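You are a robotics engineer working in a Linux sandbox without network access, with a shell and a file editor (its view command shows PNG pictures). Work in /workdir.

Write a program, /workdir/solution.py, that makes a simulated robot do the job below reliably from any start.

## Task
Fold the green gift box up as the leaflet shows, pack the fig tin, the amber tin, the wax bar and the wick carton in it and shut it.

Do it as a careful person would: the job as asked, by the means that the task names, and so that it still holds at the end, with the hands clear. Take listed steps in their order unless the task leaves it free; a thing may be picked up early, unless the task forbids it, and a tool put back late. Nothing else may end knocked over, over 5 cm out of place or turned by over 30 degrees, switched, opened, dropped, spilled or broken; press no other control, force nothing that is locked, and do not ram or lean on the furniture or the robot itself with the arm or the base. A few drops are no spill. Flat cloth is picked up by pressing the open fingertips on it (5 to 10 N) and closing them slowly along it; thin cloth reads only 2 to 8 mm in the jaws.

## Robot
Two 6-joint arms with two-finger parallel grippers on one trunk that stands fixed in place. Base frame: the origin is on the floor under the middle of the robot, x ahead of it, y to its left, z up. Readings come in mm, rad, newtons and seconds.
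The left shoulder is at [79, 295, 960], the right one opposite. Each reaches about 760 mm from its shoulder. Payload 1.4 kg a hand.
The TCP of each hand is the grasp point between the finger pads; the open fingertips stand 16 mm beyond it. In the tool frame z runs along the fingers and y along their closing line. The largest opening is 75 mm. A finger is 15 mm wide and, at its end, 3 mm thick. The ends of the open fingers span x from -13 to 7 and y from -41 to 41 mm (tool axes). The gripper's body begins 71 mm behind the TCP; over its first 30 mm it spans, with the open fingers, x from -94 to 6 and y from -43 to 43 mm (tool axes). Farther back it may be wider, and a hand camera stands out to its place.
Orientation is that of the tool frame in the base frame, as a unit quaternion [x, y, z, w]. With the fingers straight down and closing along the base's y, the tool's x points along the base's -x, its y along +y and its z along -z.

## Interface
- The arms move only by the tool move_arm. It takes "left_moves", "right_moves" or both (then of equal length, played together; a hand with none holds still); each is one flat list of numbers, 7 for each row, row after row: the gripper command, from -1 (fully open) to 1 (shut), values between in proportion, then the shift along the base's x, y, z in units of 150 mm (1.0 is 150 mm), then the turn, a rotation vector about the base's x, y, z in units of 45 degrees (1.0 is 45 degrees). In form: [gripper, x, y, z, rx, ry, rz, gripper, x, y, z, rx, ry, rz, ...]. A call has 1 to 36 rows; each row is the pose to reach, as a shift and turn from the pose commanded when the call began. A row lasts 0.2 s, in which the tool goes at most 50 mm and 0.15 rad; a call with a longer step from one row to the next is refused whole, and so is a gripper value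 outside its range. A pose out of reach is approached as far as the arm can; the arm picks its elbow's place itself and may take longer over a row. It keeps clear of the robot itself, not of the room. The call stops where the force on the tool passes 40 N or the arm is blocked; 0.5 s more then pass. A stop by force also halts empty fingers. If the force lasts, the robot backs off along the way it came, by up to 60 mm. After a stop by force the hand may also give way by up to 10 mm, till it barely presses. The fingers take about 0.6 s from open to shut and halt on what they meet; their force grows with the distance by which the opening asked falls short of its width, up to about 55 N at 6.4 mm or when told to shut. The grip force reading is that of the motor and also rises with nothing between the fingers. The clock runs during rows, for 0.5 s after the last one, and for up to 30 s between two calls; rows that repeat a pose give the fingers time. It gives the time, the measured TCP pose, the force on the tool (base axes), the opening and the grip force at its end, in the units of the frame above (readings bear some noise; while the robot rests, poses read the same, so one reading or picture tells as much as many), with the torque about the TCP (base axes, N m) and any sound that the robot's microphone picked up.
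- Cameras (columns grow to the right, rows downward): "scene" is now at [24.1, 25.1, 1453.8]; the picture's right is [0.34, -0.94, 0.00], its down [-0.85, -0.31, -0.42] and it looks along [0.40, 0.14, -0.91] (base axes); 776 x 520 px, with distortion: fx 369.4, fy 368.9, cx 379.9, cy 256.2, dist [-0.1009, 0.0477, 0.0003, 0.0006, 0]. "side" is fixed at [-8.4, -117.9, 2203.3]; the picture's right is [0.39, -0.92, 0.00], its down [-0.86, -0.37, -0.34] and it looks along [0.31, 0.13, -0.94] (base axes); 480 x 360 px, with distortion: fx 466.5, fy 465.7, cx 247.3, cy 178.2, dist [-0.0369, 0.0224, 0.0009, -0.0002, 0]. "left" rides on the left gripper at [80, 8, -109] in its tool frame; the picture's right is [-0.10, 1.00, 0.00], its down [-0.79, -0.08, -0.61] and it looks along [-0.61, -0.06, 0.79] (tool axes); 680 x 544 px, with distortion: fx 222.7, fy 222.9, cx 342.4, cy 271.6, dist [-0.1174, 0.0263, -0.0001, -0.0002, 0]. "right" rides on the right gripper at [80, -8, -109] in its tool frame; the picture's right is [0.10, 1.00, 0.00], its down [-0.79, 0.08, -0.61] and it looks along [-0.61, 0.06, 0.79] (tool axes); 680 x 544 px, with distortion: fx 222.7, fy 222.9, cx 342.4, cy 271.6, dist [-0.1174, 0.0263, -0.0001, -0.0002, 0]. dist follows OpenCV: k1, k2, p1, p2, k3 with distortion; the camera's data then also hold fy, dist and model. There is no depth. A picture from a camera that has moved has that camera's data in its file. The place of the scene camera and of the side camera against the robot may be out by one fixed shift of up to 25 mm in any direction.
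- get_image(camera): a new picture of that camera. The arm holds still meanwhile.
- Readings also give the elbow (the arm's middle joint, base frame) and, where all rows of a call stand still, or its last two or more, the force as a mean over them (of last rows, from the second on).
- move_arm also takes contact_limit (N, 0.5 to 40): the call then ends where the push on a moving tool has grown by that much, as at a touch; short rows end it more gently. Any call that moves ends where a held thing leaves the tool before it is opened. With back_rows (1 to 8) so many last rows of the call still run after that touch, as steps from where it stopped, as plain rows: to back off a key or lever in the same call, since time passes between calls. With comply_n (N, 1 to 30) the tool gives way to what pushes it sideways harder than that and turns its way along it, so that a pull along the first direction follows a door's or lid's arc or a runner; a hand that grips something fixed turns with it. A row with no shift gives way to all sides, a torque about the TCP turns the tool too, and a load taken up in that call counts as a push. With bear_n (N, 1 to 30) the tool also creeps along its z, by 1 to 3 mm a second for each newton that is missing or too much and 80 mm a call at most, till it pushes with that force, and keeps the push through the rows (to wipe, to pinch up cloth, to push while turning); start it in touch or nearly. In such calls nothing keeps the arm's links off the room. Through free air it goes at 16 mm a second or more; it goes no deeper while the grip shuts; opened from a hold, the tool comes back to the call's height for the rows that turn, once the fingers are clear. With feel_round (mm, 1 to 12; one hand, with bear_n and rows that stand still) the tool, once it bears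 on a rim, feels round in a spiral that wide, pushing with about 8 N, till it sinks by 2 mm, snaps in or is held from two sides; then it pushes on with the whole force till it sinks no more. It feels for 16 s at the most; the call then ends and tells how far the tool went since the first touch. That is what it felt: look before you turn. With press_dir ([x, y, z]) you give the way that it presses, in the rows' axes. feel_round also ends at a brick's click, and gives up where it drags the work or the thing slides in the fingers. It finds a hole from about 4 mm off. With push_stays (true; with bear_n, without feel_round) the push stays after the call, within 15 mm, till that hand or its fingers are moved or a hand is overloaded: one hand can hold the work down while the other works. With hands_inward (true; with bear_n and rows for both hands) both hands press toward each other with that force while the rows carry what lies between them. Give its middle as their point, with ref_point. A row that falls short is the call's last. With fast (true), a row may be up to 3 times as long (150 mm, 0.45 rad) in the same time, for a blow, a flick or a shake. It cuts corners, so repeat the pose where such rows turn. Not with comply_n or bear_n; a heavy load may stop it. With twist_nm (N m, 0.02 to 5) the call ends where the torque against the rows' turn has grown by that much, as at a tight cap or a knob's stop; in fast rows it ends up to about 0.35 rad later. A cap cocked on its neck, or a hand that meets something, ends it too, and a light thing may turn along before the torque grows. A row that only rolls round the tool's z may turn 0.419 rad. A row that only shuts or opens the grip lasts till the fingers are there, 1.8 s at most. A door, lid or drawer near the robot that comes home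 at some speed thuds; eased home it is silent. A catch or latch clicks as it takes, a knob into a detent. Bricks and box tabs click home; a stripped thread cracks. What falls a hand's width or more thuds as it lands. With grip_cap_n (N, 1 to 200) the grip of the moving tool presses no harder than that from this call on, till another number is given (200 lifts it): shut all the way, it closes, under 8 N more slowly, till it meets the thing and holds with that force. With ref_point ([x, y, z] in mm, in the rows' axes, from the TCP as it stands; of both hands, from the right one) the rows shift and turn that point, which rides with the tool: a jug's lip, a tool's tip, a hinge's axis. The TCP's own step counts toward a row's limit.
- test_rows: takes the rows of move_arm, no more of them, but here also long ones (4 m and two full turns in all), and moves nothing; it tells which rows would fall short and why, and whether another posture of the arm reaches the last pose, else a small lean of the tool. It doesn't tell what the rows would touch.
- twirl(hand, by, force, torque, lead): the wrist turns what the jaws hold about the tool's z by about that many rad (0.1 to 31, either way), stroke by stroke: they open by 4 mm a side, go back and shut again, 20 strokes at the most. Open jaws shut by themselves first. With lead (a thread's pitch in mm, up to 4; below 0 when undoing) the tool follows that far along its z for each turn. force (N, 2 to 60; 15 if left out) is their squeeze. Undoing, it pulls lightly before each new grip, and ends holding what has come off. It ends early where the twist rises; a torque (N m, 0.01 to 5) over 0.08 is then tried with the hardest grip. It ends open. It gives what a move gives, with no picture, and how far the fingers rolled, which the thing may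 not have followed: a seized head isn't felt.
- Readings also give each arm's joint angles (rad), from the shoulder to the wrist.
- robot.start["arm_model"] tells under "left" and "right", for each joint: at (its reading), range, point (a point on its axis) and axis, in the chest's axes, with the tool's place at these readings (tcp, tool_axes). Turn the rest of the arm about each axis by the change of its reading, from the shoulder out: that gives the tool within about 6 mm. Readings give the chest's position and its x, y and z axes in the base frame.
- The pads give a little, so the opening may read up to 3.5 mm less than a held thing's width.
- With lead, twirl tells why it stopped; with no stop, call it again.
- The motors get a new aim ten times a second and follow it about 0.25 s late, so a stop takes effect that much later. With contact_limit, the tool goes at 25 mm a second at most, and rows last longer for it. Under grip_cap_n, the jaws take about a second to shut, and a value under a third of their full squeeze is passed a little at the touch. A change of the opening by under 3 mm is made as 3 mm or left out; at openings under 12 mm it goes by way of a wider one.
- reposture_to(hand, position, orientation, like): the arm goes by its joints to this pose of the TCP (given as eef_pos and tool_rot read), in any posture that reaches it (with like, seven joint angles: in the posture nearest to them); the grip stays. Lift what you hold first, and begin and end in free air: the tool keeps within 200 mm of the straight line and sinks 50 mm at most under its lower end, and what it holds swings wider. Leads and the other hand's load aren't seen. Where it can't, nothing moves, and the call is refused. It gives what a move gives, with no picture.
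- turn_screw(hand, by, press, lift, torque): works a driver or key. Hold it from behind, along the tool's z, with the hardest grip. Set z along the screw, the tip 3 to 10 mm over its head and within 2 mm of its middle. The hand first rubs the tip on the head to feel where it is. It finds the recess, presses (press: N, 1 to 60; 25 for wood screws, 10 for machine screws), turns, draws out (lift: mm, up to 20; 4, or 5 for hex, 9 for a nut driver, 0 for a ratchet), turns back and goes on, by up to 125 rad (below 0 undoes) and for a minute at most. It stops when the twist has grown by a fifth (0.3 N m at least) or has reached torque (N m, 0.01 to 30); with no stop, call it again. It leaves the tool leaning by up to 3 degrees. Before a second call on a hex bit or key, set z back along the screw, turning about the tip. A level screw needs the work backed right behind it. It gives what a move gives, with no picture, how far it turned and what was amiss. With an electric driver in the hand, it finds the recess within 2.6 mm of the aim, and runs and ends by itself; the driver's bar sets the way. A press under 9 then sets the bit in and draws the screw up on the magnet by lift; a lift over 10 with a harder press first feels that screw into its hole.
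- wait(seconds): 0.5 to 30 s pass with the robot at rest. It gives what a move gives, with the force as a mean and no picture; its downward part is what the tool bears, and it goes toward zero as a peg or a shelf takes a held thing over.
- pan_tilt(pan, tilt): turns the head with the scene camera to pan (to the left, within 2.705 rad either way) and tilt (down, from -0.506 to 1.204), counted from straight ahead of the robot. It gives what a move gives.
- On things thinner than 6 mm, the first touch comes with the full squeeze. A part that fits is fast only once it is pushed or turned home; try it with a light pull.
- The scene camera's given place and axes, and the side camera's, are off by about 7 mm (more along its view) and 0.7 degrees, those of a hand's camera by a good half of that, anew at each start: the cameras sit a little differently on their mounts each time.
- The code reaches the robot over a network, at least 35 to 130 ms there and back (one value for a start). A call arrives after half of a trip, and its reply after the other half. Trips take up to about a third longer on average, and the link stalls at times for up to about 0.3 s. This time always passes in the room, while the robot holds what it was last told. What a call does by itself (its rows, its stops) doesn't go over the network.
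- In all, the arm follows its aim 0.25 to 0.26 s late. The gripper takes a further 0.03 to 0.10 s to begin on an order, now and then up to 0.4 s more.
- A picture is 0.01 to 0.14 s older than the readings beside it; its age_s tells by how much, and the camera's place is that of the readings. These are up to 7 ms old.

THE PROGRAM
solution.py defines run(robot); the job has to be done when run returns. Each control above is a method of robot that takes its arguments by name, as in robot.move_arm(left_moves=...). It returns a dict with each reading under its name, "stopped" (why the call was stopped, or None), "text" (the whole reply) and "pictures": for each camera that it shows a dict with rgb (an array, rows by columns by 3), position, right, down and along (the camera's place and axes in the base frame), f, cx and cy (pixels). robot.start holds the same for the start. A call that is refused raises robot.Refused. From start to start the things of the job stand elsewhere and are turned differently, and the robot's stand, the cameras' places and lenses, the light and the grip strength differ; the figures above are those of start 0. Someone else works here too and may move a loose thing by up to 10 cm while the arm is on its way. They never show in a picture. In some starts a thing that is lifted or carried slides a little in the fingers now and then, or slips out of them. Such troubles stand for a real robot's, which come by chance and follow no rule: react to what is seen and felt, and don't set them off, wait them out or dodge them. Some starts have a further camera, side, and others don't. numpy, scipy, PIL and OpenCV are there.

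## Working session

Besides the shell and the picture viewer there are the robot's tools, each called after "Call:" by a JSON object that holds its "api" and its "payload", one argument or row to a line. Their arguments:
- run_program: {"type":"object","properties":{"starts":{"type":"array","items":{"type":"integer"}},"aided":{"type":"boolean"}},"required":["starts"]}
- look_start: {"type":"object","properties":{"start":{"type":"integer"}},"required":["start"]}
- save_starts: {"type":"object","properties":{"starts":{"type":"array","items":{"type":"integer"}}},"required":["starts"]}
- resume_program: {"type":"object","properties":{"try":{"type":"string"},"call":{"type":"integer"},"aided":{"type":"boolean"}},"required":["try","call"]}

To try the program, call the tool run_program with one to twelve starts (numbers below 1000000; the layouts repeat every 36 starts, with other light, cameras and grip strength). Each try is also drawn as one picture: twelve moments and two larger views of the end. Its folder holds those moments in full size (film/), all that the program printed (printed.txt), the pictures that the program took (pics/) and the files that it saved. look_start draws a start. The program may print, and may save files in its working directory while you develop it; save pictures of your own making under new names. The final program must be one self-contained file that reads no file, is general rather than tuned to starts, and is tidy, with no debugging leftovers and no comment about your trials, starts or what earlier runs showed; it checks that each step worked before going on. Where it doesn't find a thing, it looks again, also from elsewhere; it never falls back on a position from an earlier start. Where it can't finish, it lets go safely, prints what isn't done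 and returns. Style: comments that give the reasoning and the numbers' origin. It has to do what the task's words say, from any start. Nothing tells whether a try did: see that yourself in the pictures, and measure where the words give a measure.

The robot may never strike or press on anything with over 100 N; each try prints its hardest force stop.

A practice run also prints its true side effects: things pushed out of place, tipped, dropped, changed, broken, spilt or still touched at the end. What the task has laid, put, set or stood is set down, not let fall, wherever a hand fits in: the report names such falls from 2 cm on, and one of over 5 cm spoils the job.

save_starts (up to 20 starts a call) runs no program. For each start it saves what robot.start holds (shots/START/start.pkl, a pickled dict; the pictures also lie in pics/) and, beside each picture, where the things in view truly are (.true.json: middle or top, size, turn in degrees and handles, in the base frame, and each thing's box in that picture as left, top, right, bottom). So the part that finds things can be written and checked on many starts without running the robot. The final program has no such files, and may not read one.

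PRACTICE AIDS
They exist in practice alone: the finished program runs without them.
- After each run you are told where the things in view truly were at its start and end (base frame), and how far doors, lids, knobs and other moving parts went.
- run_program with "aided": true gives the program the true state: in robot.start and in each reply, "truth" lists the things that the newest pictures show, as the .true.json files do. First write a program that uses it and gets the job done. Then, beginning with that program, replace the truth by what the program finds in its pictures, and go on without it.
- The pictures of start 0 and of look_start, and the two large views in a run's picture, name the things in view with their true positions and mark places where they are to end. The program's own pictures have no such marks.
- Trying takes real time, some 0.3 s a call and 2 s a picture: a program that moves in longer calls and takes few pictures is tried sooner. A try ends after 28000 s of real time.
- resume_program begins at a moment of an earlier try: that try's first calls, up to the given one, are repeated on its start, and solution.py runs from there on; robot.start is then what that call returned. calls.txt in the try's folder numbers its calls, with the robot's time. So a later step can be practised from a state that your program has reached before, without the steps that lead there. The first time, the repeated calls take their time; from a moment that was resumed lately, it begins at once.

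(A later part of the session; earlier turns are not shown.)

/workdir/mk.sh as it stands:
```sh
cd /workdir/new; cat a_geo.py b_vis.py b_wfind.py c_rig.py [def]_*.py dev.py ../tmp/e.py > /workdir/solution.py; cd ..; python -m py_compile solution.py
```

```bash
cd /workdir/new; wc -l *.py; cat mk.sh; cat tmp/e.py; cat dev.py
```

```text
  249 a_geo.py
  221 b_vis.py
  159 b_wfind.py
  309 c_rig.py
  394 d_moves.py
  105 dev.py
  109 e_plan.py
  502 f_steps.py
 2048 total
import pickle, glob
LOG=open('log.txt','w')
def log(*a): print(*a,file=LOG,flush=True)
np.set_printoptions(linewidth=200,formatter={'float':lambda x:'%.0f'%x})
def f1(v,n=1): return '['+' '.join('%.*f'%(n,x) for x in v)+']'
def short(n): return ''.join(w[0] for w in n.split())
LONG={short(n):n for n in FOLDS}; LONG.update(lf='flap',llw='left wing',rlw='right wing')
def draw(view,folds,sc=1):
    im=cv2.resize(np.clip(view.rgb*min(2.2,150/np.percentile(view.rgb,75)),0,255).astype(np.uint8),None,fx=sc,fy=sc,interpolation=cv2.INTER_CUBIC)
    for n,(Rn,tn) in frames(folds).items():
        poly=PANELS[n][3]; pts=np.vstack([np.linspace(a,b,8) for a,b in zip(poly,np.roll(poly,-1,0))])
        uv=np.clip((view.project(np.c_[pts,0*pts[:,0]]@Rn.T+tn)+.5)*sc-.5,-5000,5000)
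        cv2.polylines(im,[(uv*16).astype(np.int32)],True,(255,0,255),1,cv2.LINE_AA,4)
    return im
class Tap:
    def __init__(s,robot): s.r=robot; s.start=robot.start; s.Refused=robot.Refused; s.truth={}; s.n=0; s.fresh=set(); s.take(robot.start)
    def take(s,r):
        t=r.get('truth') or []
        t=t.get('things',[]) if isinstance(t,dict) else t
        if t: s.fresh={x['name'][15:].replace('lid ','') for x in t}
        for x in t: s.truth[x['name']]=x
    def __getattr__(s,k):
        def f(**kw):
            r=getattr(s.r,k)(**kw); s.n+=1; s.take(r)
            for l in r.get('text','').split('\n'):
                if re.search('click|sound|heard|thud|crack',l): log('    SOUND',s.n,l[:150])
            if r.get('stopped'): log('    STOP',s.n,r['stopped'][11:70])
            return r
        return f
class DevRig(Rig):
    quiet=False; cheat=False
    def restore(s,run,name):
        d=pickle.load(open(sorted(glob.glob(f'/workdir/runs/{run}*/state_{name}.pkl'))[0],'rb')); tr=s.robot.truth
        s.robot.n=d.pop('_n'); s.robot.truth=d.pop('_truth'); s.robot.truth.update(tr); s.__dict__.update(d)
    def save(s,name):
        d={k:v for k,v in s.__dict__.items() if k not in ('robot','reply','last','q')}; d['_n']=s.robot.n; d['_truth']=s.robot.truth
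        pickle.dump(d,open(f'state_{name}.pkl','wb')); log('SAVED',name,'at call',s.robot.n)
    def tfolds(s):
        return {n[15:].replace('lid ','') :t['now'] for n,t in s.robot.truth.items() if n.startswith('green') and 'now' in t}
    def angles(s):
        now={short(n):a for n,a in s.tfolds().items()}; old=s.__dict__.setdefault('told',{}); b=s.robot.truth.get('green gift box')
        out=['%s=%.0f'%(n,a) for n,a in sorted(now.items()) if abs(a-old.get(n,0))>1.4]; old.update({n:a for n,a in now.items() if abs(a-old.get(n,0))>1.4})
        if b:
            c=np.r_[b['centre'],wrap(b['yaw']+90),b['tilt']]
            if np.abs(c-old.get('box',0)).max()>1.1: out.append('BOX'+str(c)); old['box']=c
        return ' '.join(out)
    def tbox(s):
        b=s.robot.truth.get('green gift box')
        if not b: return ''
        B,o=s.box(); return 'box %s %.0f off %s %.1f%s'%(o[:2],np.degrees(s.x[35]),o+.75*Z-b['centre'],wrap(np.degrees(s.x[35])-b['yaw']-90),' tilt %s'%b['tilt'] if b['tilt'] else '')
    def look(s,name,loose=None,guesses=({},),view=None):
        p0=s.where(name) if name in HANDS else 0; before=dict(s.folds); fit='RAISED'
        try:
            fit=Rig.look(s,name,loose,guesses,view); return fit
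        finally:
            v,f=s.last; tf=s.tfolds()
            pickle.dump((name,s.pic,v.R,v.t,before,s.folds,tf,f and (f.correction,f.folds),s.robot.truth.get('green gift box')),open('look_%03d.pkl'%s.robot.n,'wb'))
            bad=[n for n in FOLDS if n in tf and n in s.robot.fresh and abs(s.folds[n]-tf[n])>5]
            log('   look',s.robot.n,name[0],'NONE' if fit is None else fit if fit=='RAISED' else '','%d/%d'%(f.fits.sum(),len(f.fits)) if f else '',s.where(name)-p0 if name in HANDS else '',s.tbox(),
                ' '.join('%s=%.0f(%.0f)'%(short(n),s.folds[n],tf.get(n,np.nan)) for n in {*(loose or ()),*bad}),'OFF' if bad else '')
    def picture(s,name):
        v=Rig.picture(s,name); s.pic=s.robot.n; return v
    def move(s,ways,note='',pt=TIP,**kw):
        B,o=s.box(); rows=s.sample(ways,kw.get('step',30),kw.get('turn',.11))
        for h in rows:
            m=min(leeway(h,*r[:2]) for r in rows[h])
            if m<0.04: log('LIMIT',h,round(m,2))
        try: Rig.move(s,ways,**kw)
        finally:
            r=s.reply
            extra=[l[:170].replace('hand out of reach, approached as far as the arm can','SHORT') for l in r['text'].split('\n') if not l.startswith(('t:','left_','right_','chest','head','left joints','right joints'))]
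            for h in rows:
                p,R=rows[h][-1][:2]
                if extra or note or not s.quiet: log(' .',s.robot.n,note,h[0],(p+R@pt-o)@B,'is',s.where(h,pt),'F',s.force(h),'w%.1f g%.0f'%(s.opening(h),r[h+'_grip_force']),extra or '',s.angles())
def start(robot,state=None):
    r=DevRig(Tap(robot))
    if state: r.restore(*state)
    return r

import time,traceback
_attempt,_sight=attempt,sight
def attempt(rig,what,step,check,tries=4):
    def st(c):
        log('TRY',what,c,'call',rig.robot.n)
        try: step(c)
        except Blocked as e: log('BLOCKED',e); raise
    def ch():
        ok=check(); log('  =>',what,ok,'|',' '.join('%s=%.0f'%(short(n),a) for n,a in rig.tfolds().items() if abs(a)>3)); return ok
    _attempt(rig,what,st,ch,tries)
def sight(rig,name,view,least=0.8):
    pose,q=locate_good(view,name,lambda place: inside_table(rig,place)>0); t=rig.robot.truth.get(name); b=rig.robot.truth.get('green gift box')
    ok=_sight(rig,name,view,least)
    log('   sight',rig.robot.n,name,'%.2f'%q,pose if pose is not None else '',*(('off',pose[:2]-t['centre'][:2]-(rig.box()[1]-b['centre'])[:2],'z',t['centre'][2],'tilt',t['tilt']) if t and pose is not None else ()))
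    return ok
def devrun(robot,state=None,last=None,quiet=False):
    r=start(robot,state); r.quiet=quiet; names=[f.__name__[6:] for f in STAGES]; t0=time.time()
    try:
        for f in STAGES[names.index(state[1])+1 if state else 0:names.index(last)+1 if last else None]:
            f(r); r.save(f.__name__[6:])
            if f is stage_survey: log('PLAN',r.table,r.leaflet,r.first,*('%s%.1f'%(r.stands[n],r.margins[n]) for n in r.margins))
        let_go(r); log('END OK')
    except Exception as e:
        log('END',type(e).__name__,e); log(traceback.format_exc()[-900:] if not isinstance(e,Unfinished) else '')
    r.picture('scene'); b=r.robot.truth.get('green gift box')
    if b: log('FINAL',' '.join('%s=%.0f'%(short(n),a) for n,a in r.tfolds().items()),*[(np.array(t['centre'])-b['centre'])@rz(b['yaw']+90) for t in map(r.robot.truth.get,GOODS) if t],'calls',r.robot.n,'%.0fs'%(time.time()-t0))cat: mk.sh: No such file or directory
cat: tmp/e.py: No such file or directory
```

```bash
cd /workdir/new; cat d_moves.py
```

```text
class Hand:
    """One hand of the rig, with a frame of its own on the box: x ahead of the robot, y outward to the
    hand's side, z up. So one description of a way serves both hands and all flaps."""

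    def __init__(self, rig, name, turn=0, origin=(0, 0), outward=0):
        self.rig, self.name, self.flip = rig, name, np.diag([1.0, outward or SIDE[name], 1])
        self.M = rz(turn) @ self.flip
        self.origin = self.M @ (*origin, 0)

    def at(self, place, attitude, width=None, point=TIP, push=(0, 0, 0)):
        M = self.M
        return self.rig.at(self.origin + M @ place, M @ attitude @ self.flip, width, self.flip @ point, M @ push)

    def go(self, *way, **options):
        self.rig.move({self.name: way}, **options)

    def drive(self, most, *way, **options):
        return self.rig.drive(self.name, way, most, **options)

    def where(self, point=TIP):
        return (self.rig.where(self.name, self.flip @ point) - self.origin) @ self.M

    def attitude(self):
        return self.M.T @ self.rig.attitude(self.name) @ self.flip

    def look(self, *how):
        return self.rig.look(self.name, *how)

    def grip(self, width):
        """The next move starts with this order to the fingers."""
        p, R, _, wrench = self.rig.aim[self.name]
        self.rig.aim[self.name] = p, R, width, wrench

    def rise(self):
        """Waypoints that take the push off and lead straight up, clear of the card."""
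        if self.name in self.rig.parked:
            return []
        (x, y, z), R = self.where(), self.attitude()
        return [self.at((x, y, z), R), self.at((x, y, max(z, self.rig.ceiling())), R)]

    def park(self):
        self.rig.park(self.name)


def down(force):
    return 0, 0, -force


def ray(degrees):
    """In a crease's frame: the direction of its flap when that is folded by an angle."""
    return rx(degrees) @ Y


def corner(nod, y=0):
    """The part of a fingertip that meets the table when the hand leans forward by nod."""
    return 1.5 + 4.5 * np.clip(nod / 10, -1, 1), y, 16


def near(name, angle, span):
    """Guesses for a look: a fold at angles 10 degrees apart."""
    return [{name: a} for a in np.arange(max(0, angle - span), angle + span + 1, 10)]


# ---------------------------------------------------------------- sides and ears

def hold(hand, x, y, tilt=20, nod=0, force=14):
    """Pins the card to the table with the shut fingers."""
    R, tip = rx(-tilt) @ ry(-nod), corner(nod)
    hand.go(*hand.rise(), hand.at((x, y, 75), R, 0, tip), hand.at((x, y, 14), R, 0, tip))
    hand.go(hand.at((x, y, 0), R, 0, tip), hand.at((x, y, 0), R, 0, tip, down(force)), step=8)


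def at_side(rig, side, name, turn):
    """A hand in the frame of a side's crease; it faces the lid, or with a turn of 180 the front."""
    return Hand(rig, name, turn, (0, HALF_V), -SIDE[side] if turn else SIDE[side])


def pry(rig, side, name, turn=0, nod=0, force=24, cap=12, tilt=26):
    hand = at_side(rig, side, name, turn)

    def at(y, z, roll, width, finger, push=0):
        return hand.at((0, y, z), rx(roll) @ ry(-nod), width, corner(nod, finger), down(push))

    rig.park(OTHER[name])
    hand.go(*hand.rise(), at(WALL + 6, 75, -2, 75, 37.5))
    hand.go(at(WALL + 6, 10, -2, 75, 37.5), step=15)
    hand.look()
    y = WALL - 34.3
    hand.go(at(y + 1, 0, -2, 75, 0), at(y + 1, 0, -2, 75, 0, 7),
            *(at(y, 0, -2, w, 0, f) for w, f in ((70, 7), (65, 7), (65, 7), (65, force))), step=8, rest=0)
    hand.grip(0)
    y -= 32.5
    hand.go(*(at(y, 0, roll, 0, -31.5, force) for roll in (3, tilt)), rest=3, grip_cap_n=cap)
    hand.grip(75)
    hand.go(at(y, 0, tilt, 75, -31.5), at(y, 50, 10, 75, -31.5), grip_cap_n=200)
    rig.unsure(2, 1)
    rig.folds[side + " side"] = 10
    hand.park()


def sweep(rig, side, name, turn=0, nod=0, pin=0):
    """The hand of that name stands a side up, while the other pins the card at u = pin."""
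    hand, holder, fold = at_side(rig, side, name, turn), Hand(rig, OTHER[name], -rig.placed()[2]), side + " side"
    R, tip = rx(-38) @ ry(-nod), corner(nod)

    def arc(angle, radius, point, normal=0, radial=0):
        return hand.at(radius * ray(angle), R, 0, point, rx(angle) @ (0, -radial, normal))

    hold(holder, *((pin, -15 * SIDE[side], 0) @ holder.M)[:2], nod=nod)
    hand.go(*hand.rise(), hand.at((0, WALL + 15, 75), R, 0, tip), hand.at((0, WALL + 15, 25), R, 0, tip))
    hand.go(hand.at((0, WALL + 11, 7), R, 0, tip), step=15)
    hand.look({fold: 6})
    start = rig.folds[fold]
    if start < 5:
        raise Blocked(f"the {fold} lies too flat for a finger to get under it")
    if start < 45:
        y = WALL - 2 - 24 * ruler(start)[1]
        hand.go(hand.at((0, WALL + 7, 1), R, 0, tip), hand.at((0, y, 1), R, 0, tip), hand.at((0, y, 1), R, 0, tip, (0, -3, 0)), step=5)
        hand.go(*(arc(a, WALL, (tip[0], -4.5, 6), 4, 2.5) for a in np.arange(start + 3, 56, 8)), step=8)
    else:
        hand.go(arc(25, WALL - 10, (tip[0], -3, 16)), arc(45, WALL - 10, (tip[0], -3, 16)), step=10)
    hand.go(*(arc(a, WALL - 10, (tip[0], -3, 16), 4) for a in (65, 80, 95, 110)), step=10)
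    hand.drive(12, *(arc(a, WALL - 10, (tip[0], -3, 16), 4) for a in (125, 140, 152, 160, 160, 160)), step=10, rest=2)
    hand.go(*(arc(a, WALL - 10, tip) for a in np.linspace(150, 45, 6)), step=15)
    rig.folds.update({fold: 88, side + " front ear": -33, side + " back ear": -33})
    rig.play.update({side + " front ear": 4, side + " back ear": 4})


def side_moves(rig, side, prying=None, sweeping=None):
    if rig.folds[side + " side"] < 6:
        pry(rig, side, *prying or [side])
    sweep(rig, side, *sweeping or [side])


def ear_moves(rig, side, end, peak=165):
    """end is -1 for the front ear and 1 for the back ear."""
    hand, holder = Hand(rig, side), Hand(rig, OTHER[side])
    start = min(rig.folds[side + (" front ear" if end < 0 else " back ear")], 40)

    def arc(angle, off=4, force=0):
        tilt = np.interp(angle, (0, 90, 150), (25, 15, 5))
        R = lean(-70, tilt, -120) if end < 0 else lean(-90, tilt)
        c, s = ruler(angle)
        normal = np.array([end * s, c, 0])
        return np.array([end * (62.7 + 42 * c), 87 - 42 * s, 22]) + off * normal, R, 0, TIP, -force * normal

    hold(holder, *((92, 10, 15, 10) if end < 0 else (-62, 10, 15)))
    (u, v, z), R = arc(start, 20)[:2]
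    hand.go(*hand.rise(), hand.at((u, v, 80), R, 0), hand.at((u, v, z), R), step=20)
    hand.go(*(hand.at(*arc(a, 4, 2.5)) for a in np.linspace(start + 10, peak, 16)), step=10, rest=5)
    hand.go(*(hand.at(*arc(a, 8)) for a in range(peak, 49, -20)), step=15)


# ---------------------------------------------------------------- front and back wall

FACE, END = (1.5, -4.5, 6), (1.5, -3, 16)   # where the inner side of a shut fingertip meets a flap


def front_moves(rig):
    hand, holder = Hand(rig, "left", 90, (-60, HALF_U)), Hand(rig, "right")
    R, length, wall = rx(-38), 100.3, dict.fromkeys(LOCKED[:3], 6)

    def arc(angle, radius, point, normal=0, radial=0, width=0):
        return hand.at(radius * ray(angle), R, width, np.add(point, (0, width / 2, 0)), rx(angle) @ (0, -radial, normal))

    def grasp(depth, angle, width=None, pitch=0, push=0):
        p = (WALL - depth) * ray(angle) + (25 - 240, HALF_V, 0)
        return holder.at(ry(pitch) @ p + (240, 0, 0), ry(pitch) @ rx(angle - 90) @ rz(180) @ ry(-35), width, push=down(push))

    def over(phi, fresh=True):
        tilt, gap, d, force = (np.interp(phi, (0, 60, 100, 112, 125, 150), values) for values in (
            (45, 45, 40, 36, 30, 10), (25, 15, 9, 5, 3, 2), (22, 13, 13, 22, 30, 38), (5, 7, 8, 6, 5, 4)))
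        if not fresh:
            gap, d, force = 2, max(d, 32), 3
        p = CARD / 2 * Z + WALL * ray(91) + 5.9 * ray(90 + min(phi, 90)) + d * ray(90 + phi) + 2 * ray(phi)
        width = (gap - p[1]) / ruler(tilt)[0]
        return hand.at(p, rx(-tilt), width, (1.5, -width / 2, 16), -force * ray(phi))

    def astride(z, width, push=0):
        return hand.at((0, 0.75 - width / 2, z), rx(0), width, push=down(push))

    holder.go(*holder.rise(), grasp(-35, rig.folds["right side"], 40))
    holder.look()
    holder.go(grasp(28, rig.folds["right side"]), step=15)
    holder.grip(0)
    holder.go(grasp(28, rig.folds["right side"]), rest=3)
    holder.go(grasp(28, 94))
    rig.folds["right side"] = 92
    rig.unsure(3, 1)
    hand.go(*hand.rise(), hand.at((0, length + 15, 75), R, 0), hand.at((0, length + 15, 25), R))
    hand.go(hand.at((0, length + 11, 7), R), step=15)
    hand.look()
    if rig.folds["front wall"] < 15:
        holder.go(grasp(28, 94, pitch=6), step=10)
        hand.go(hand.at((0, length - 20, 4), R), step=8)
        rig.folds.update({"front wall": 12, "wall top": 5, "inner wall": 5})
    rig.move({"right": [grasp(28, 94), grasp(28, 94, push=12)], "left": [hand.at((0, length - 26, 5), R, push=(0, -1, -1))]}, step=8)
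    rig.unsure(3, 1)
    hand.look(wall)
    if rig.folds["wall top"] + rig.folds["inner wall"] < 50 or rig.folds["front wall"] < 30:
        hand.drive(8, *(hand.at((0, y, 3), R, push=(0, -3, 0)) for y in (62, 52, 42)), step=6)
        hand.go(*(arc(a, 46, FACE, 4, 2) for a in (28, 38, 48, 56)), step=8)
        hand.drive(8, *(arc(a, 38, END, 4) for a in (65, 75, 85, 91, 91)), step=8, rest=2)
        hand.go(hand.at((0, 4, 60), rx(-45), 0, push=(0, -3, 0)), step=10)
        way = [over(phi) for phi in (0, 15, 30, 45, 60, 75, 90, 100, 112, 125, 138, 150)]
    else:
        hand.go(arc(20, 60, END, width=65), arc(25, 32, END, width=65), step=10)
        hand.go(*(arc(a, 32, END, 3, width=65) for a in (45, 60, 75, 88)), step=8, rest=2)
        way = [over(phi, False) for phi in (85, 100, 112, 125, 138, 150)]
    if hand.drive(12, *way, step=10, rest=2) > 12:
        raise Blocked("the inner wall does not give way")
    hand.go(astride(9, 22, 2), step=6, rest=2)
    hand.grip(0)
    hand.go(hand.at((0, -3, 9), rx(0), push=down(1)), rest=7, grip_cap_n=14)
    if rig.opening("left") > 11 or hand.where()[2] > 20:
        raise Blocked("the inner wall does not come down")
    hand.go(hand.at((0, -3, 9), rx(0), push=down(8)), hand.at((0, -3, 3), rx(0), push=down(18)), step=3, rest=3)
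    y = hand.where()[1]
    hand.go(hand.at((0, y, 6), rx(0), 12), rest=3, grip_cap_n=200)
    hand.go(hand.at((0, y, 12), rx(0), 30), hand.at((0, y, 25), rx(0), 60), hand.at((0, y, 70), rx(0), 60), hand.at((80, y, 70), rz(20), 10), hand.at((115, y, 70), rz(60), 0))
    rig.folds.update(dict.fromkeys(LOCKED[3:], 90))
    rig.unsure(2, 1)
    hand.look(dict.fromkeys(LOCKED[:3], 4), [dict(zip(LOCKED, angles)) for angles in ((90, 80, 99), (52, 50, 60))])
    if rig.folds["front wall"] > 80:
        hand.go(hand.at((115, -4, 50), rz(60), 0), step=8, rest=3)
        for force in (8, 16, 24, 30):
            hand.go(hand.at((115, -4, 50), rz(60), 0, push=down(force)), rest=3)
        hand.go(hand.at((115, -4, 50), rz(60)), hand.at((115, -4, 90), rz(60)))
    hand.park()
    holder.go(grasp(28, 90))
    holder.grip(40)
    holder.go(grasp(28, 90), grasp(28, 90), grasp(-35, 90), step=15)


LOCKED = ["front wall", "wall top", "inner wall", "left side", "right side", "left front ear", "right front ear"]


def clamp(rig):
    """The left hand takes the finished front wall, which is stiff enough to hold the box by, and
    slides the box to its stand."""
    holder = Hand(rig, "left", 90, (0, HALF_U))
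    if not rig.clamped:
        holder.go(*holder.rise(), holder.at((0, -3, 80), rx(0), 36))
        holder.look()
        holder.go(holder.at((0, -3, 22), rx(0)), step=15)
        holder.grip(0)
        holder.go(holder.at((0, -3, 22), rx(0)), rest=3)
        rig.clamped = True
    if not rig.at_stand(6, 2):
        way = []
        for pose in np.linspace(rig.placed(), rig.stand, 5)[1:]:
            rig.place(pose)
            way.append(holder.at((0, -3, 22), rx(0)))
        holder.go(*way, step=15, turn=0.08, rest=3)
        rig.unsure(3, 2)
        rig.look("scene")
    return holder


def unclamp(rig):
    if rig.clamped:
        holder, rig.clamped = Hand(rig, "left", 90, (0, HALF_U)), False
        holder.grip(24)
        holder.go(holder.at((0, -3, 22), rx(0)), rest=3)
        holder.go(holder.at((0, -3, 58), rx(0)), holder.at((0, 40, 80), rx(-15)), step=20)
        holder.park()
        rig.unsure(2, 1)


def back_moves(rig):
    holder, hand = clamp(rig), Hand(rig, "right", 90, (0, HALF_U))
    R, length = rx(-42), 211.8

    def arc(angle, radius, point, normal=0):
        return hand.at(radius * ray(angle), R, 0, point, normal * ray(angle + 90))

    def pitch(angle, push=0):
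        return holder.at(rx(-angle) @ (0, -3, 22), rx(-angle), push=down(push))

    hand.go(*hand.rise(), hand.at((0, length + 20, 75), R, 0), hand.at((0, length + 15, 12), R))
    hand.look()
    holder.go(pitch(8), rest=3)
    hand.go(hand.at((0, length - 14, 5), R), step=8)
    holder.go(pitch(0), pitch(0, 6))
    hand.go(*(arc(a, r, FACE) for a, r in ((8, 210), (16, 211), (24, 212), (32, 212), (40, 212), (48, 212))), step=15)
    hand.go(*(arc(a, 202, END, 1) for a in (56, 64, 72, 80, 88, 93)), step=15, rest=3)
    hand.go(*(arc(a, r, TIP) for a, r in ((80, 202), (70, 202), (60, 202), (45, 205), (42, 245))), step=20)
    rig.folds["back wall"] = 32


# ---------------------------------------------------------------- wings, flap and lid

# For each flap of the lid: where its crease is taken and how that lies, in the frame of the lid's
# crease; the box's turn and the hand's nod at which the right arm reaches it.
LID_FOLDS = {"left wing": ((82.1, 78, 0), -90, -122, 44), "right wing": ((-82.1, 78, 0), 90, -48, -25), "flap": ((-10, 123.2, 0), 0, -88, 20)}


def on_lid(rig, name, up, place, attitude, width, point, push=(0, 0, 0)):
    """A waypoint in the frame of a crease on the lid; up is 1 with the lid as it rests, 0 with it pressed flat."""
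    crease, turn = LID_FOLDS[name][:2]
    wall = up * rig.folds["back wall"]
    L = rx(wall + up * rig.folds["lid"])
    C = L @ rz(turn)
    return Hand(rig, "right", 90, (0, HALF_U)).at(CARD / 2 * Z + WALL * ray(wall) + L @ crease + C @ place, C @ attitude, width, point, C @ push)


def bend_moves(rig, name):
    hand, nod = Hand(rig, "right"), LID_FOLDS[name][3]
    peak, low = (108, 0.4) if name == "flap" else (115, 1)

    def at(place, roll, width, up=1.0):
        return on_lid(rig, name, up, place, rx(roll - 90) @ ry(-nod), width, corner(nod))

    def pinch(angle):
        return at(17 * ray(angle), angle, 0, np.interp(angle, (40, peak), (1, low)))

    clamp(rig)
    hand.go(*hand.rise(), at((0, 58, 12), 40, 40))
    hand.look()
    hand.go(at((0, 17, 0), 40, 40), step=20)
    hand.grip(0)
    hand.go(pinch(40), rest=3)
    hand.go(*(pinch(angle) for angle in (65, 85, peak)), rest=3)
    hand.go(pinch(85), pinch(60))
    hand.grip(30)
    hand.go(pinch(60), pinch(60), at(65 * ray(60), 60, 30))
    hand.look({"back wall": 6, name: 6}, near(name, 40, 40))


def flatten_moves(rig, name):
    hand, (nod, flip) = Hand(rig, "right"), (0, 1) if name == "left wing" else (-20, -1)

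    def squeeze(y, z, push=18, up=0.0, lift=0, inward=0):
        w = np.hypot(y + 47, z)
        R = rx(np.degrees(np.arctan2(z, y + 47))) @ ry(-nod) @ rz(90 - 90 * flip)
        return on_lid(rig, name, up, (0, -47, lift), R, w, corner(flip * nod, -flip * w / 2), (0, -inward, -push))

    hand.go(*hand.rise(), squeeze(28, 0, 0, 0.5, 90))
    hand.look({name: 5})
    hand.go(*(squeeze(28, 0, 0, up) for up in (1, 0.5, 0.1)), step=15)
    hand.go(squeeze(28, 2, 0), squeeze(28, 2), step=6)
    for y, z, force in ((17, 10, 0), (8, 22, 2), (-4, 27, 4), (-17, 22, 5), (-23, 13, 5), (-23, 3, 3), (-23, -2, 2)):
        hand.go(squeeze(y, z, inward=force), step=5, turn=0.07)
    hand.go(squeeze(-22, 13), squeeze(-15, 22), squeeze(-2, 27), squeeze(10, 15), squeeze(10, 0, 0, 0.3, 10), squeeze(10, 0, 0, 0.5, 70), step=15)
    rig.unsure(3, 2)
    hand.look({"back wall": 10, name: 6}, near(name, 80, 30))


def shut_moves(rig):
    hand, holder = Hand(rig, "right", 90, (0, HALF_U)), Hand(rig, "left", 90, (0, HALF_U))

    def lift(angle, radius, depth, force=0.0):
        return hand.at(radius * ray(angle), rx(-42) @ ry(-10), 0, (1.5, 0, 16 - depth), force * ray(angle + 90))

    def press(phi, radius, tilt, width, force=0, radial=0.0):
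        nod = np.interp(phi, (110, 150), (10, 20))
        place = (-35, 0, WALL + CARD / 2) + radius * ray(phi) + 0.8 * ray(phi - 90)
        return hand.at(place, rx(tilt) @ ry(-nod), width, corner(nod, width / 2), force * ray(phi + 90) - radial * ray(phi))

    def pinch(phi, flap, radial):
        x, y = (36, 0) + 23 * ruler(flap)
        return press(phi, 88, min(18, phi - 180 + np.degrees(np.arctan2(y, x))), np.hypot(x, y), 0, radial)

    def block(back, width, push=0):
        return holder.at((75, -5, 44) + back * ray(42), rx(-48), width, push=down(push))

    hand.go(*hand.rise(), hand.at((0, 240, 130), rx(-42) @ ry(-10), 0))
    hand.look()
    rest = rig.folds["back wall"]
    holder.go(*holder.rise(), block(50, 26))
    holder.look()
    holder.go(block(0, 26), step=12)
    holder.go(block(0, 14), rest=3)
    holder.go(block(0, 14, 8))
    hand.go(lift(rest - 6, 200, 14), lift(rest - 6, 172, 14))
    hand.go(*(lift(a, 172, 14) for a in np.arange(min(rest, 49), 50, 8)), step=15)
    hand.go(*(lift(a, 150, 0, 0.5) for a in (58, 66, 74, 82, 90)), step=15, rest=2)
    hand.go(press(100, 88, -60, 0), press(100, 88, -60, 54), step=8, rest=2)
    for phi, flap, radial in ((100, 55, 2), (102, 75, 3), (108, 92, 4), (112, 105, 4)):
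        hand.go(pinch(phi, flap, radial), step=8, rest=2)
    for phi in (125, 138, 148, 154, 159, 163, 168):
        hand.go(pinch(phi, 105, 4.5), step=8)
    holder.go(block(0, 14), block(0, 22), block(0, 22), block(60, 22), step=12)
    rig.folds.update(SHUT)
    holder.park()
    hand.go(press(169, 88, 10, 48), press(171, 88, 0, 48), press(174, 88, -20, 48), step=6, rest=2)
    for phi, force in ((178, 2), (182, 2), (182, 6)):
        hand.go(press(phi, 90, -20, 48, force), rest=3)
    hand.go(press(178, 90, -20, 48), press(171, 90, -20, 48), rest=3)


SHUT = dict.fromkeys(FOLDS, 90)
```

```bash
cd /workdir; cat mk.sh; cat tmp/e.py; cat new/c_rig.py; cat S T
```

```text
cd /workdir/new; cat a_geo.py b_vis.py b_wfind.py c_rig.py [def]_*.py dev.py ../tmp/e.py > /workdir/solution.py; cd ..; python -m py_compile solution.py
def run(robot): devrun(robot,('089','turn'),last='front')
# ---------------------------------------------------------------- the robot

# Measured on the arms: how far each joint trails its command (rad), and its stiffness (N m/rad).
FRICTION = np.array([0.005, 0.012, 0.008, 0.007, 0.006, 0.007])
STIFFNESS = np.array([80, 80, 80, 20, 20, 10.0])

# One Kalman filter holds all that the readings do not tell: each arm's fixed joint errors, a
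# smaller part of them that only holds near the posture of the last look, the scene camera's error
# (mm, rad) and the box's pose (mm, rad).
FIXED = {"left": slice(0, 6), "right": slice(6, 12)}
LOCAL = {"left": slice(12, 18), "right": slice(18, 24)}
SCENE, BOX = slice(24, 30), slice(30, 36)
FIXED_SD = np.radians([1, 1, 1, 2.5, 2.5, 2.5])
LOCAL_SD = np.radians([0.15, 0.15, 0.2, 0.3, 0.3, 0.3])
SCENE_SD = np.repeat([15, np.radians(1)], 3)
VIEW_SD = np.repeat([0.4, np.radians(0.15)], 3)


def between(a, b, f):
    """The pose that lies the fraction f of the way from a to b, with whatever numbers follow it."""
    return (a[0] + f * (b[0] - a[0]), turned(f * turn_of(b[1] @ a[1].T)) @ a[1],
            *(u + f * (v - u) for u, v in zip(a[2:], b[2:])))


class Blocked(Exception):
    """A move that ended early, or a look that does not show what it should: the step has to begin anew."""


class Rig:
    """Moves the hands to true poses, given in the box's frame, and keeps track of the box."""

    def __init__(self, robot):
        self.robot = robot
        self.x = np.zeros(36)
        self.P = np.diag(np.r_[FIXED_SD, FIXED_SD, LOCAL_SD, LOCAL_SD, SCENE_SD, np.zeros(6)] ** 2)
        self.folds, self.play = dict.fromkeys(FOLDS, 0.0), {}
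        self.parked, self.clamped, self.goods, self.heard = set(), False, {}, ""
        self.table = self.leaflet = self.stand = self.load = None
        self.read(robot.start)
        self.looked_at = dict(self.q)
        self.sent, self.aim, self.slack, self.mount = {}, {}, {}, {}
        for hand in HANDS:
            self.settle(hand, 75)

    def read(self, reply):
        self.reply = reply
        self.heard += str(reply.get("heard", ""))
        self.q = {hand: np.delete(np.array(reply[hand + "_joint angles"]), 2) for hand in HANDS}

    def reading(self, hand):
        return np.array(self.reply[hand + "_eef_pos"]), Rotation.from_quat(self.reply[hand + "_tool_rot"]).as_matrix()

    def opening(self, hand):
        return self.reply[hand + "_grip_width"]

    def force(self, hand):
        return np.array(self.reply.get(hand + "_mean force", self.reply[hand + "_ft_force"])) @ self.box()[0]

    def settle(self, hand, width):
        """Takes the hand's measured pose as the commanded one, as the robot does after a stop."""
        self.sent[hand] = self.reading(hand)
        self.aim[hand] = (*self.pose(hand), width, np.zeros(6))
        self.slack[hand] = np.zeros(6)

    # ---- what is known

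    def nearness(self, hand, q):
        return np.exp(-np.sum((q - self.looked_at[hand]) ** 2) / 1.5)

    def error(self, hand, q, x):
        return x[FIXED[hand]] + self.nearness(hand, q) * x[LOCAL[hand]]

    def pose(self, hand, x=None):
        """The true pose of a TCP in the base frame."""
        return forward(hand, self.q[hand] + self.error(hand, self.q[hand], self.x if x is None else x))

    def box(self, x=None):
        b = (self.x if x is None else x)[BOX]
        return turned([b[3], b[4], 0]) @ turned(b[5] * Z), b[:3] + TABLE * Z

    def where(self, hand, point=TIP):
        """A point of the tool in the box's frame."""
        (p, R), (B, origin) = self.pose(hand), self.box()
        return (p + R @ point - origin) @ B

    def attitude(self, hand):
        return self.box()[0].T @ self.aim[hand][1] @ DOWN

    def placed(self):
        """The box's x, y and yaw."""
        return np.array([*self.x[BOX][:2], np.degrees(self.x[BOX][5])])

    def place(self, pose):
        self.x[BOX][[0, 1, 5]] = *pose[:2], np.radians(pose[2])

    def at_stand(self, shift, turn):
        off = self.placed() - self.stand
        return np.hypot(*off[:2]) < shift and abs(off[2]) < turn

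    def rims(self):
        """Points some 12 mm apart on all rims of the card, in the base frame."""
        B, origin = self.box()
        return rim_points(frames(self.folds), RIM_POINT[::3], RIM_PANEL[::3]) @ B.T + origin

    def ceiling(self):
        """A height over the table at which fingertips pass over all of the card."""
        return max(75, self.rims()[:, 2].max() - TABLE + 25)

    def unsure(self, shift, turn):
        """Allows for the box having slid by about so many mm and degrees."""
        self.P[BOX, BOX] += np.diag([shift, shift, 0, 0, 0, np.radians(turn)]) ** 2

    def camera(self, name, view, x=None):
        """The true axes and place of a camera in the base frame."""
        x = self.x if x is None else x
        if name == "scene":
            return turned(x[SCENE][3:]) @ view.given[0], view.given[1] + x[SCENE][:3]
        (p, R), (Rm, tm) = self.pose(name, x), self.mount[name]
        return R @ Rm, p + R @ tm

    def picture(self, name):
        view = View(self.robot.get_image(camera=name)["pictures"][name])
        view.given = view.R, view.t
        return view

    def over_table(self, name, view=None):
        """A view with its true pose, counted so that the table top is at its nominal height."""
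        view = view or self.picture(name)
        view.R, t = self.camera(name, view)
        view.t = t - self.x[BOX][2] * Z
        return view

    def look(self, name, loose=None, guesses=({},), view=None):
        """Measures the box in a picture, with the folds that have play or are given as loose (by their
        standard deviation). Each guess is a set of angles to start from. Returns the fit."""
        view, loose = view or self.picture(name), {**self.play, **(loose or {})}
        errors = {hand: self.error(hand, self.q[hand], self.x) for hand in HANDS}
        if name in HANDS:
            keep, part = self.nearness(name, self.q[name]), LOCAL[name]
            self.x[part] *= keep
            self.P[part] *= keep
            self.P[:, part] *= keep
            self.P[part, part] += np.diag((1 - keep ** 2) * LOCAL_SD ** 2)
            self.looked_at[name] = self.q[name]

        def relative(x):
            (R, t), (B, origin) = self.camera(name, view, x), self.box(x)
            return B.T @ R, (t - origin) @ B

        def change(x):
            R, t = relative(x)
            return np.r_[t - t0, turn_of(R @ R0.T)]

        view.R, view.t = R0, t0 = relative(self.x)
        H = np.stack([change(self.x + 1e-4 * e) / 1e-4 for e in np.eye(len(self.x))], 1)
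        for seeds in ((0,), range(2 + 16 // len(guesses))):
            doubt = H @ self.P @ H.T + np.diag(VIEW_SD ** 2)
            fit = best_fit(fit_blank(view, doubt, {**self.folds, **guess}, loose, seed) for guess in guesses for seed in seeds)
            self.last = view, fit
            if fit is None or len(fit.fits) < 40:
                return None
            # Right fits find over 70 % of the rims that are in the open, wrong ones under 60 %.
            if fit.fits.mean() > 0.63:
                break
            self.unsure(10, 4)
            loose = {fold: max(sd, 6) for fold, sd in loose.items()}
        else:
            raise Blocked("the box is not as expected")
        correction, left_over, folds = fit[:3]
        gain = self.P @ H.T @ np.linalg.inv(doubt)
        x0 = self.x
        for _ in range(3):
            self.x = self.x + gain @ (correction - change(self.x) + H @ (self.x - x0)) - (self.x - x0)
        self.P = self.P - gain @ (doubt - left_over) @ gain.T
        self.P = (self.P + self.P.T) / 2
        self.folds = folds
        for hand, (p, R, *rest) in self.aim.items():
            q = inverse(hand, p, R) + self.error(hand, self.q[hand], self.x) - errors[hand]
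            self.aim[hand] = (*forward(hand, q), *rest)
        return fit

    # ---- moving

    def at(self, place, attitude, width=None, point=TIP, push=(0, 0, 0)):
        """A waypoint: a point of the tool at a place in the box's frame, pushing there with a force."""
        B, origin = self.box()
        R, force = B @ attitude @ DOWN, B @ push
        return origin + B @ place - R @ point, R, width, np.r_[force, np.cross(R @ point, force) / 1000]

    def sample(self, ways, step, turn):
        """Cuts the hands' ways into rows that keep in time with each other."""
        rows, last = {hand: [] for hand in ways}, {hand: self.aim[hand] for hand in ways}
        for k in range(max(map(len, ways.values()))):
            legs, n = {}, 1
            for hand, way in ways.items():
                a, (p, R, width, wrench) = last[hand], way[min(k, len(way) - 1)]
                last[hand] = b = p, R, a[2] if width is None else width, wrench
                r, qa, qb = turn_of(R @ a[1].T), inverse(hand, *a[:2]), inverse(hand, p, R)
                # A wide roll goes the way round that the wrist can take, which may be the longer one.
                roll = 0 if qa is None or qb is None else abs(qb[5] - qa[5])
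                legs[hand] = a, b, (qa, qb) if roll > 1.5 else None
                n = max(n, np.linalg.norm(p - a[0]) / step,
                        max(np.linalg.norm(r), roll * (roll > 1.5)) / turn + np.linalg.norm((wrench - a[3])[:3]) / 8)
            for hand, (a, b, q) in legs.items():
                for f in np.linspace(0, 1, int(np.ceil(n - 1e-6)) + 1)[1:]:
                    p, R, *rest = between(a, b, f)
                    rows[hand].append((p, forward(hand, q[0] + f * (q[1] - q[0]))[1] if q else R, *rest))
        return rows

    def commands(self, hand, rows):
        """The poses to command so that the soft arm gets to the rows' poses and pushes as asked."""
        def joints(p, R, _, wrench):
            q = inverse(hand, p, R)
            if q is None:
                raise Blocked(f"the {hand} arm is too short")
            _, _, points, axes = chain(hand, q)
            return q + (np.cross(axes, (p - points) / 1000) @ wrench[:3] + axes @ wrench[3:]) / STIFFNESS

        before, out = joints(*self.aim[hand]), []
        for row in rows:
            q = joints(*row)
            self.slack[hand] = np.clip(self.slack[hand] + 3 * (q - before), -FRICTION, FRICTION)
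            before = q
            out.append((*forward(hand, q - self.error(hand, q, self.x) + self.slack[hand]), 1 - row[2] / 37.5))
        return out

    def move(self, ways, step=35, turn=0.12, rest=1, carrying=False, **options):
        """Leads each hand through its waypoints, by at most step mm and turn rad a row."""
        self.parked -= set(ways)
        aims = {hand: r + r[-1:] * rest for hand, r in self.sample(ways, step, turn).items()}
        commands = {hand: self.commands(hand, r) for hand, r in aims.items()}
        done, count = 0, len(next(iter(aims.values())))
        while done < count:
            rows, last = [], {hand: (*self.sent[hand], commands[hand][done][2]) for hand in aims}
            for k in range(done, count):
                now = {hand: c[k] for hand, c in commands.items()}
                # The robot takes 50 mm and 0.15 rad a row at the most, and 36 rows a call.
                n = 1 + int(max(max(np.linalg.norm(now[hand][0] - last[hand][0]) / 49,
                                    np.linalg.norm(turn_of(now[hand][1] @ last[hand][1].T)) / 0.147) for hand in aims))
                if len(rows) + n > 36:
                    break
                rows += [(k, {hand: between(last[hand], now[hand], (i + 1) / n) for hand in aims}) for i in range(n)]
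                last = now
            self.read(self.robot.move_arm(**options, **{hand + "_moves": [
                float(v) for p, R, grip in (row[hand] for _, row in rows)
                for v in (np.clip(grip, -1, 1), *(p - self.sent[hand][0]) / 150, *turn_of(R @ self.sent[hand][1].T) / (np.pi / 4))]
                for hand in aims}))
            options.pop("grip_cap_n", None)
            stop = self.reply["stopped"] or next((f"the {hand} arm falls short" for hand in aims
                                                  if f"{hand} hand out of reach" in self.reply["text"]), "")
            row = re.search(r"in row (\d+)", stop)
            k = rows[min(int(row[1]), len(rows)) - 1 if row else -1][0]
            for hand in aims:
                self.aim[hand], self.sent[hand] = aims[hand][k], last[hand][:2]
            if not stop:
                done = k + 1
            elif carrying or "left the tool" not in stop:
                for hand in HANDS:
                    self.settle(hand, self.aim[hand][2])
                raise Blocked(stop)
            else:
                # Card that gives way between the fingers is also reported as a thing that has left them.
                # Any stop takes the push off both hands, so the other one gets its command anew.
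                for hand in HANDS:
                    aims.setdefault(hand, [self.aim[hand]] * count)
                    commands.setdefault(hand, [(*self.sent[hand], 1 - self.aim[hand][2] / 37.5)] * count)
                    self.sent[hand] = self.reading(hand)
                done = max(k, done + 1) if done < count - 1 else done

    def drive(self, hand, way, most, **options):
        """Leads a hand through waypoints against a load. Their push is only a first guess: after each
        one it is scaled by what makes up for the soft arm's lag, to so many N at the most. Returns the last lag."""
        scale = lag = 1
        for p, R, width, wrench in way:
            force = np.linalg.norm(wrench[:3])
            scale = min(scale, most / force)
            self.move({hand: [(p, R, width, scale * wrench)]}, **options)
            (at, axes), along = self.pose(hand), wrench[:3] / force
            lag = (p + R @ TIP - at - axes @ TIP) @ along
            _, _, points, axes = chain(hand, self.q[hand])
            give = ((np.cross(axes, at - points) @ along) ** 2 / STIFFNESS).sum() / 1000
            scale = max(0, scale + 0.8 * lag / give / force)
        return lag

    def jump(self, hand, waypoint):
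        """Goes through free air by the joints; this also makes the commanded pose exactly known."""
        q = inverse(hand, *waypoint[:2])
        p, R = forward(hand, q - self.error(hand, q, self.x))
        self.read(self.robot.reposture_to(hand=hand, position=p.tolist(), orientation=Rotation.from_matrix(R).as_quat().tolist()))
        self.settle(hand, self.aim[hand][2])
        self.sent[hand], self.aim[hand] = (p, R), (*waypoint[:2], *self.aim[hand][2:])
        self.parked.discard(hand)

    def park(self, hand):
        """Takes a hand up and aside, leaning away from the box so that the scene camera sees all of it."""
        if hand not in self.parked:
            rest = np.array([360, SIDE[hand] * 230, TABLE + self.ceiling() + 55]), rx(-20 * SIDE[hand]) @ DOWN
            self.move({hand: [*Hand(self, hand).rise(), (*rest, None, np.zeros(6))]})
            self.parked.add(hand)

    def stand_back(self):
        """Takes both arms out of the scene camera's view of the table."""
        for hand in HANDS:
            if self.pose(hand)[0][2] < 940:
                self.park(hand)
            self.jump(hand, (np.array([260, SIDE[hand] * 370, 1000]), DOWN))
            self.parked.add(hand)


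#!/bin/sh
# S run : short summary of each start of a run
for d in /workdir/runs/${1}*; do echo "== $(basename $d)"; grep -E "^(PLAN|BLOCKED|END|FINAL|LIMIT|SAVED)|False|STOP|OFF|RAISED|NONE|thud|crack|File" $d/log.txt | grep -v "left the tool" | cut -c1-${2:-150} | awk '/^SAVED/{s=s" "$2":"$5;next}{print}END{print s}' | head -${3:-30}; done
#!/bin/sh
# T run from-pattern to-pattern [tail]
d=$(ls -d /workdir/runs/${1}* | tail -1); awk "/$2/,/$3/" $d/log.txt | sed 's/ w0.0 g[34].//; s/^ \. //' | cut -c1-${5:-105} | tail -${4:-30}
```

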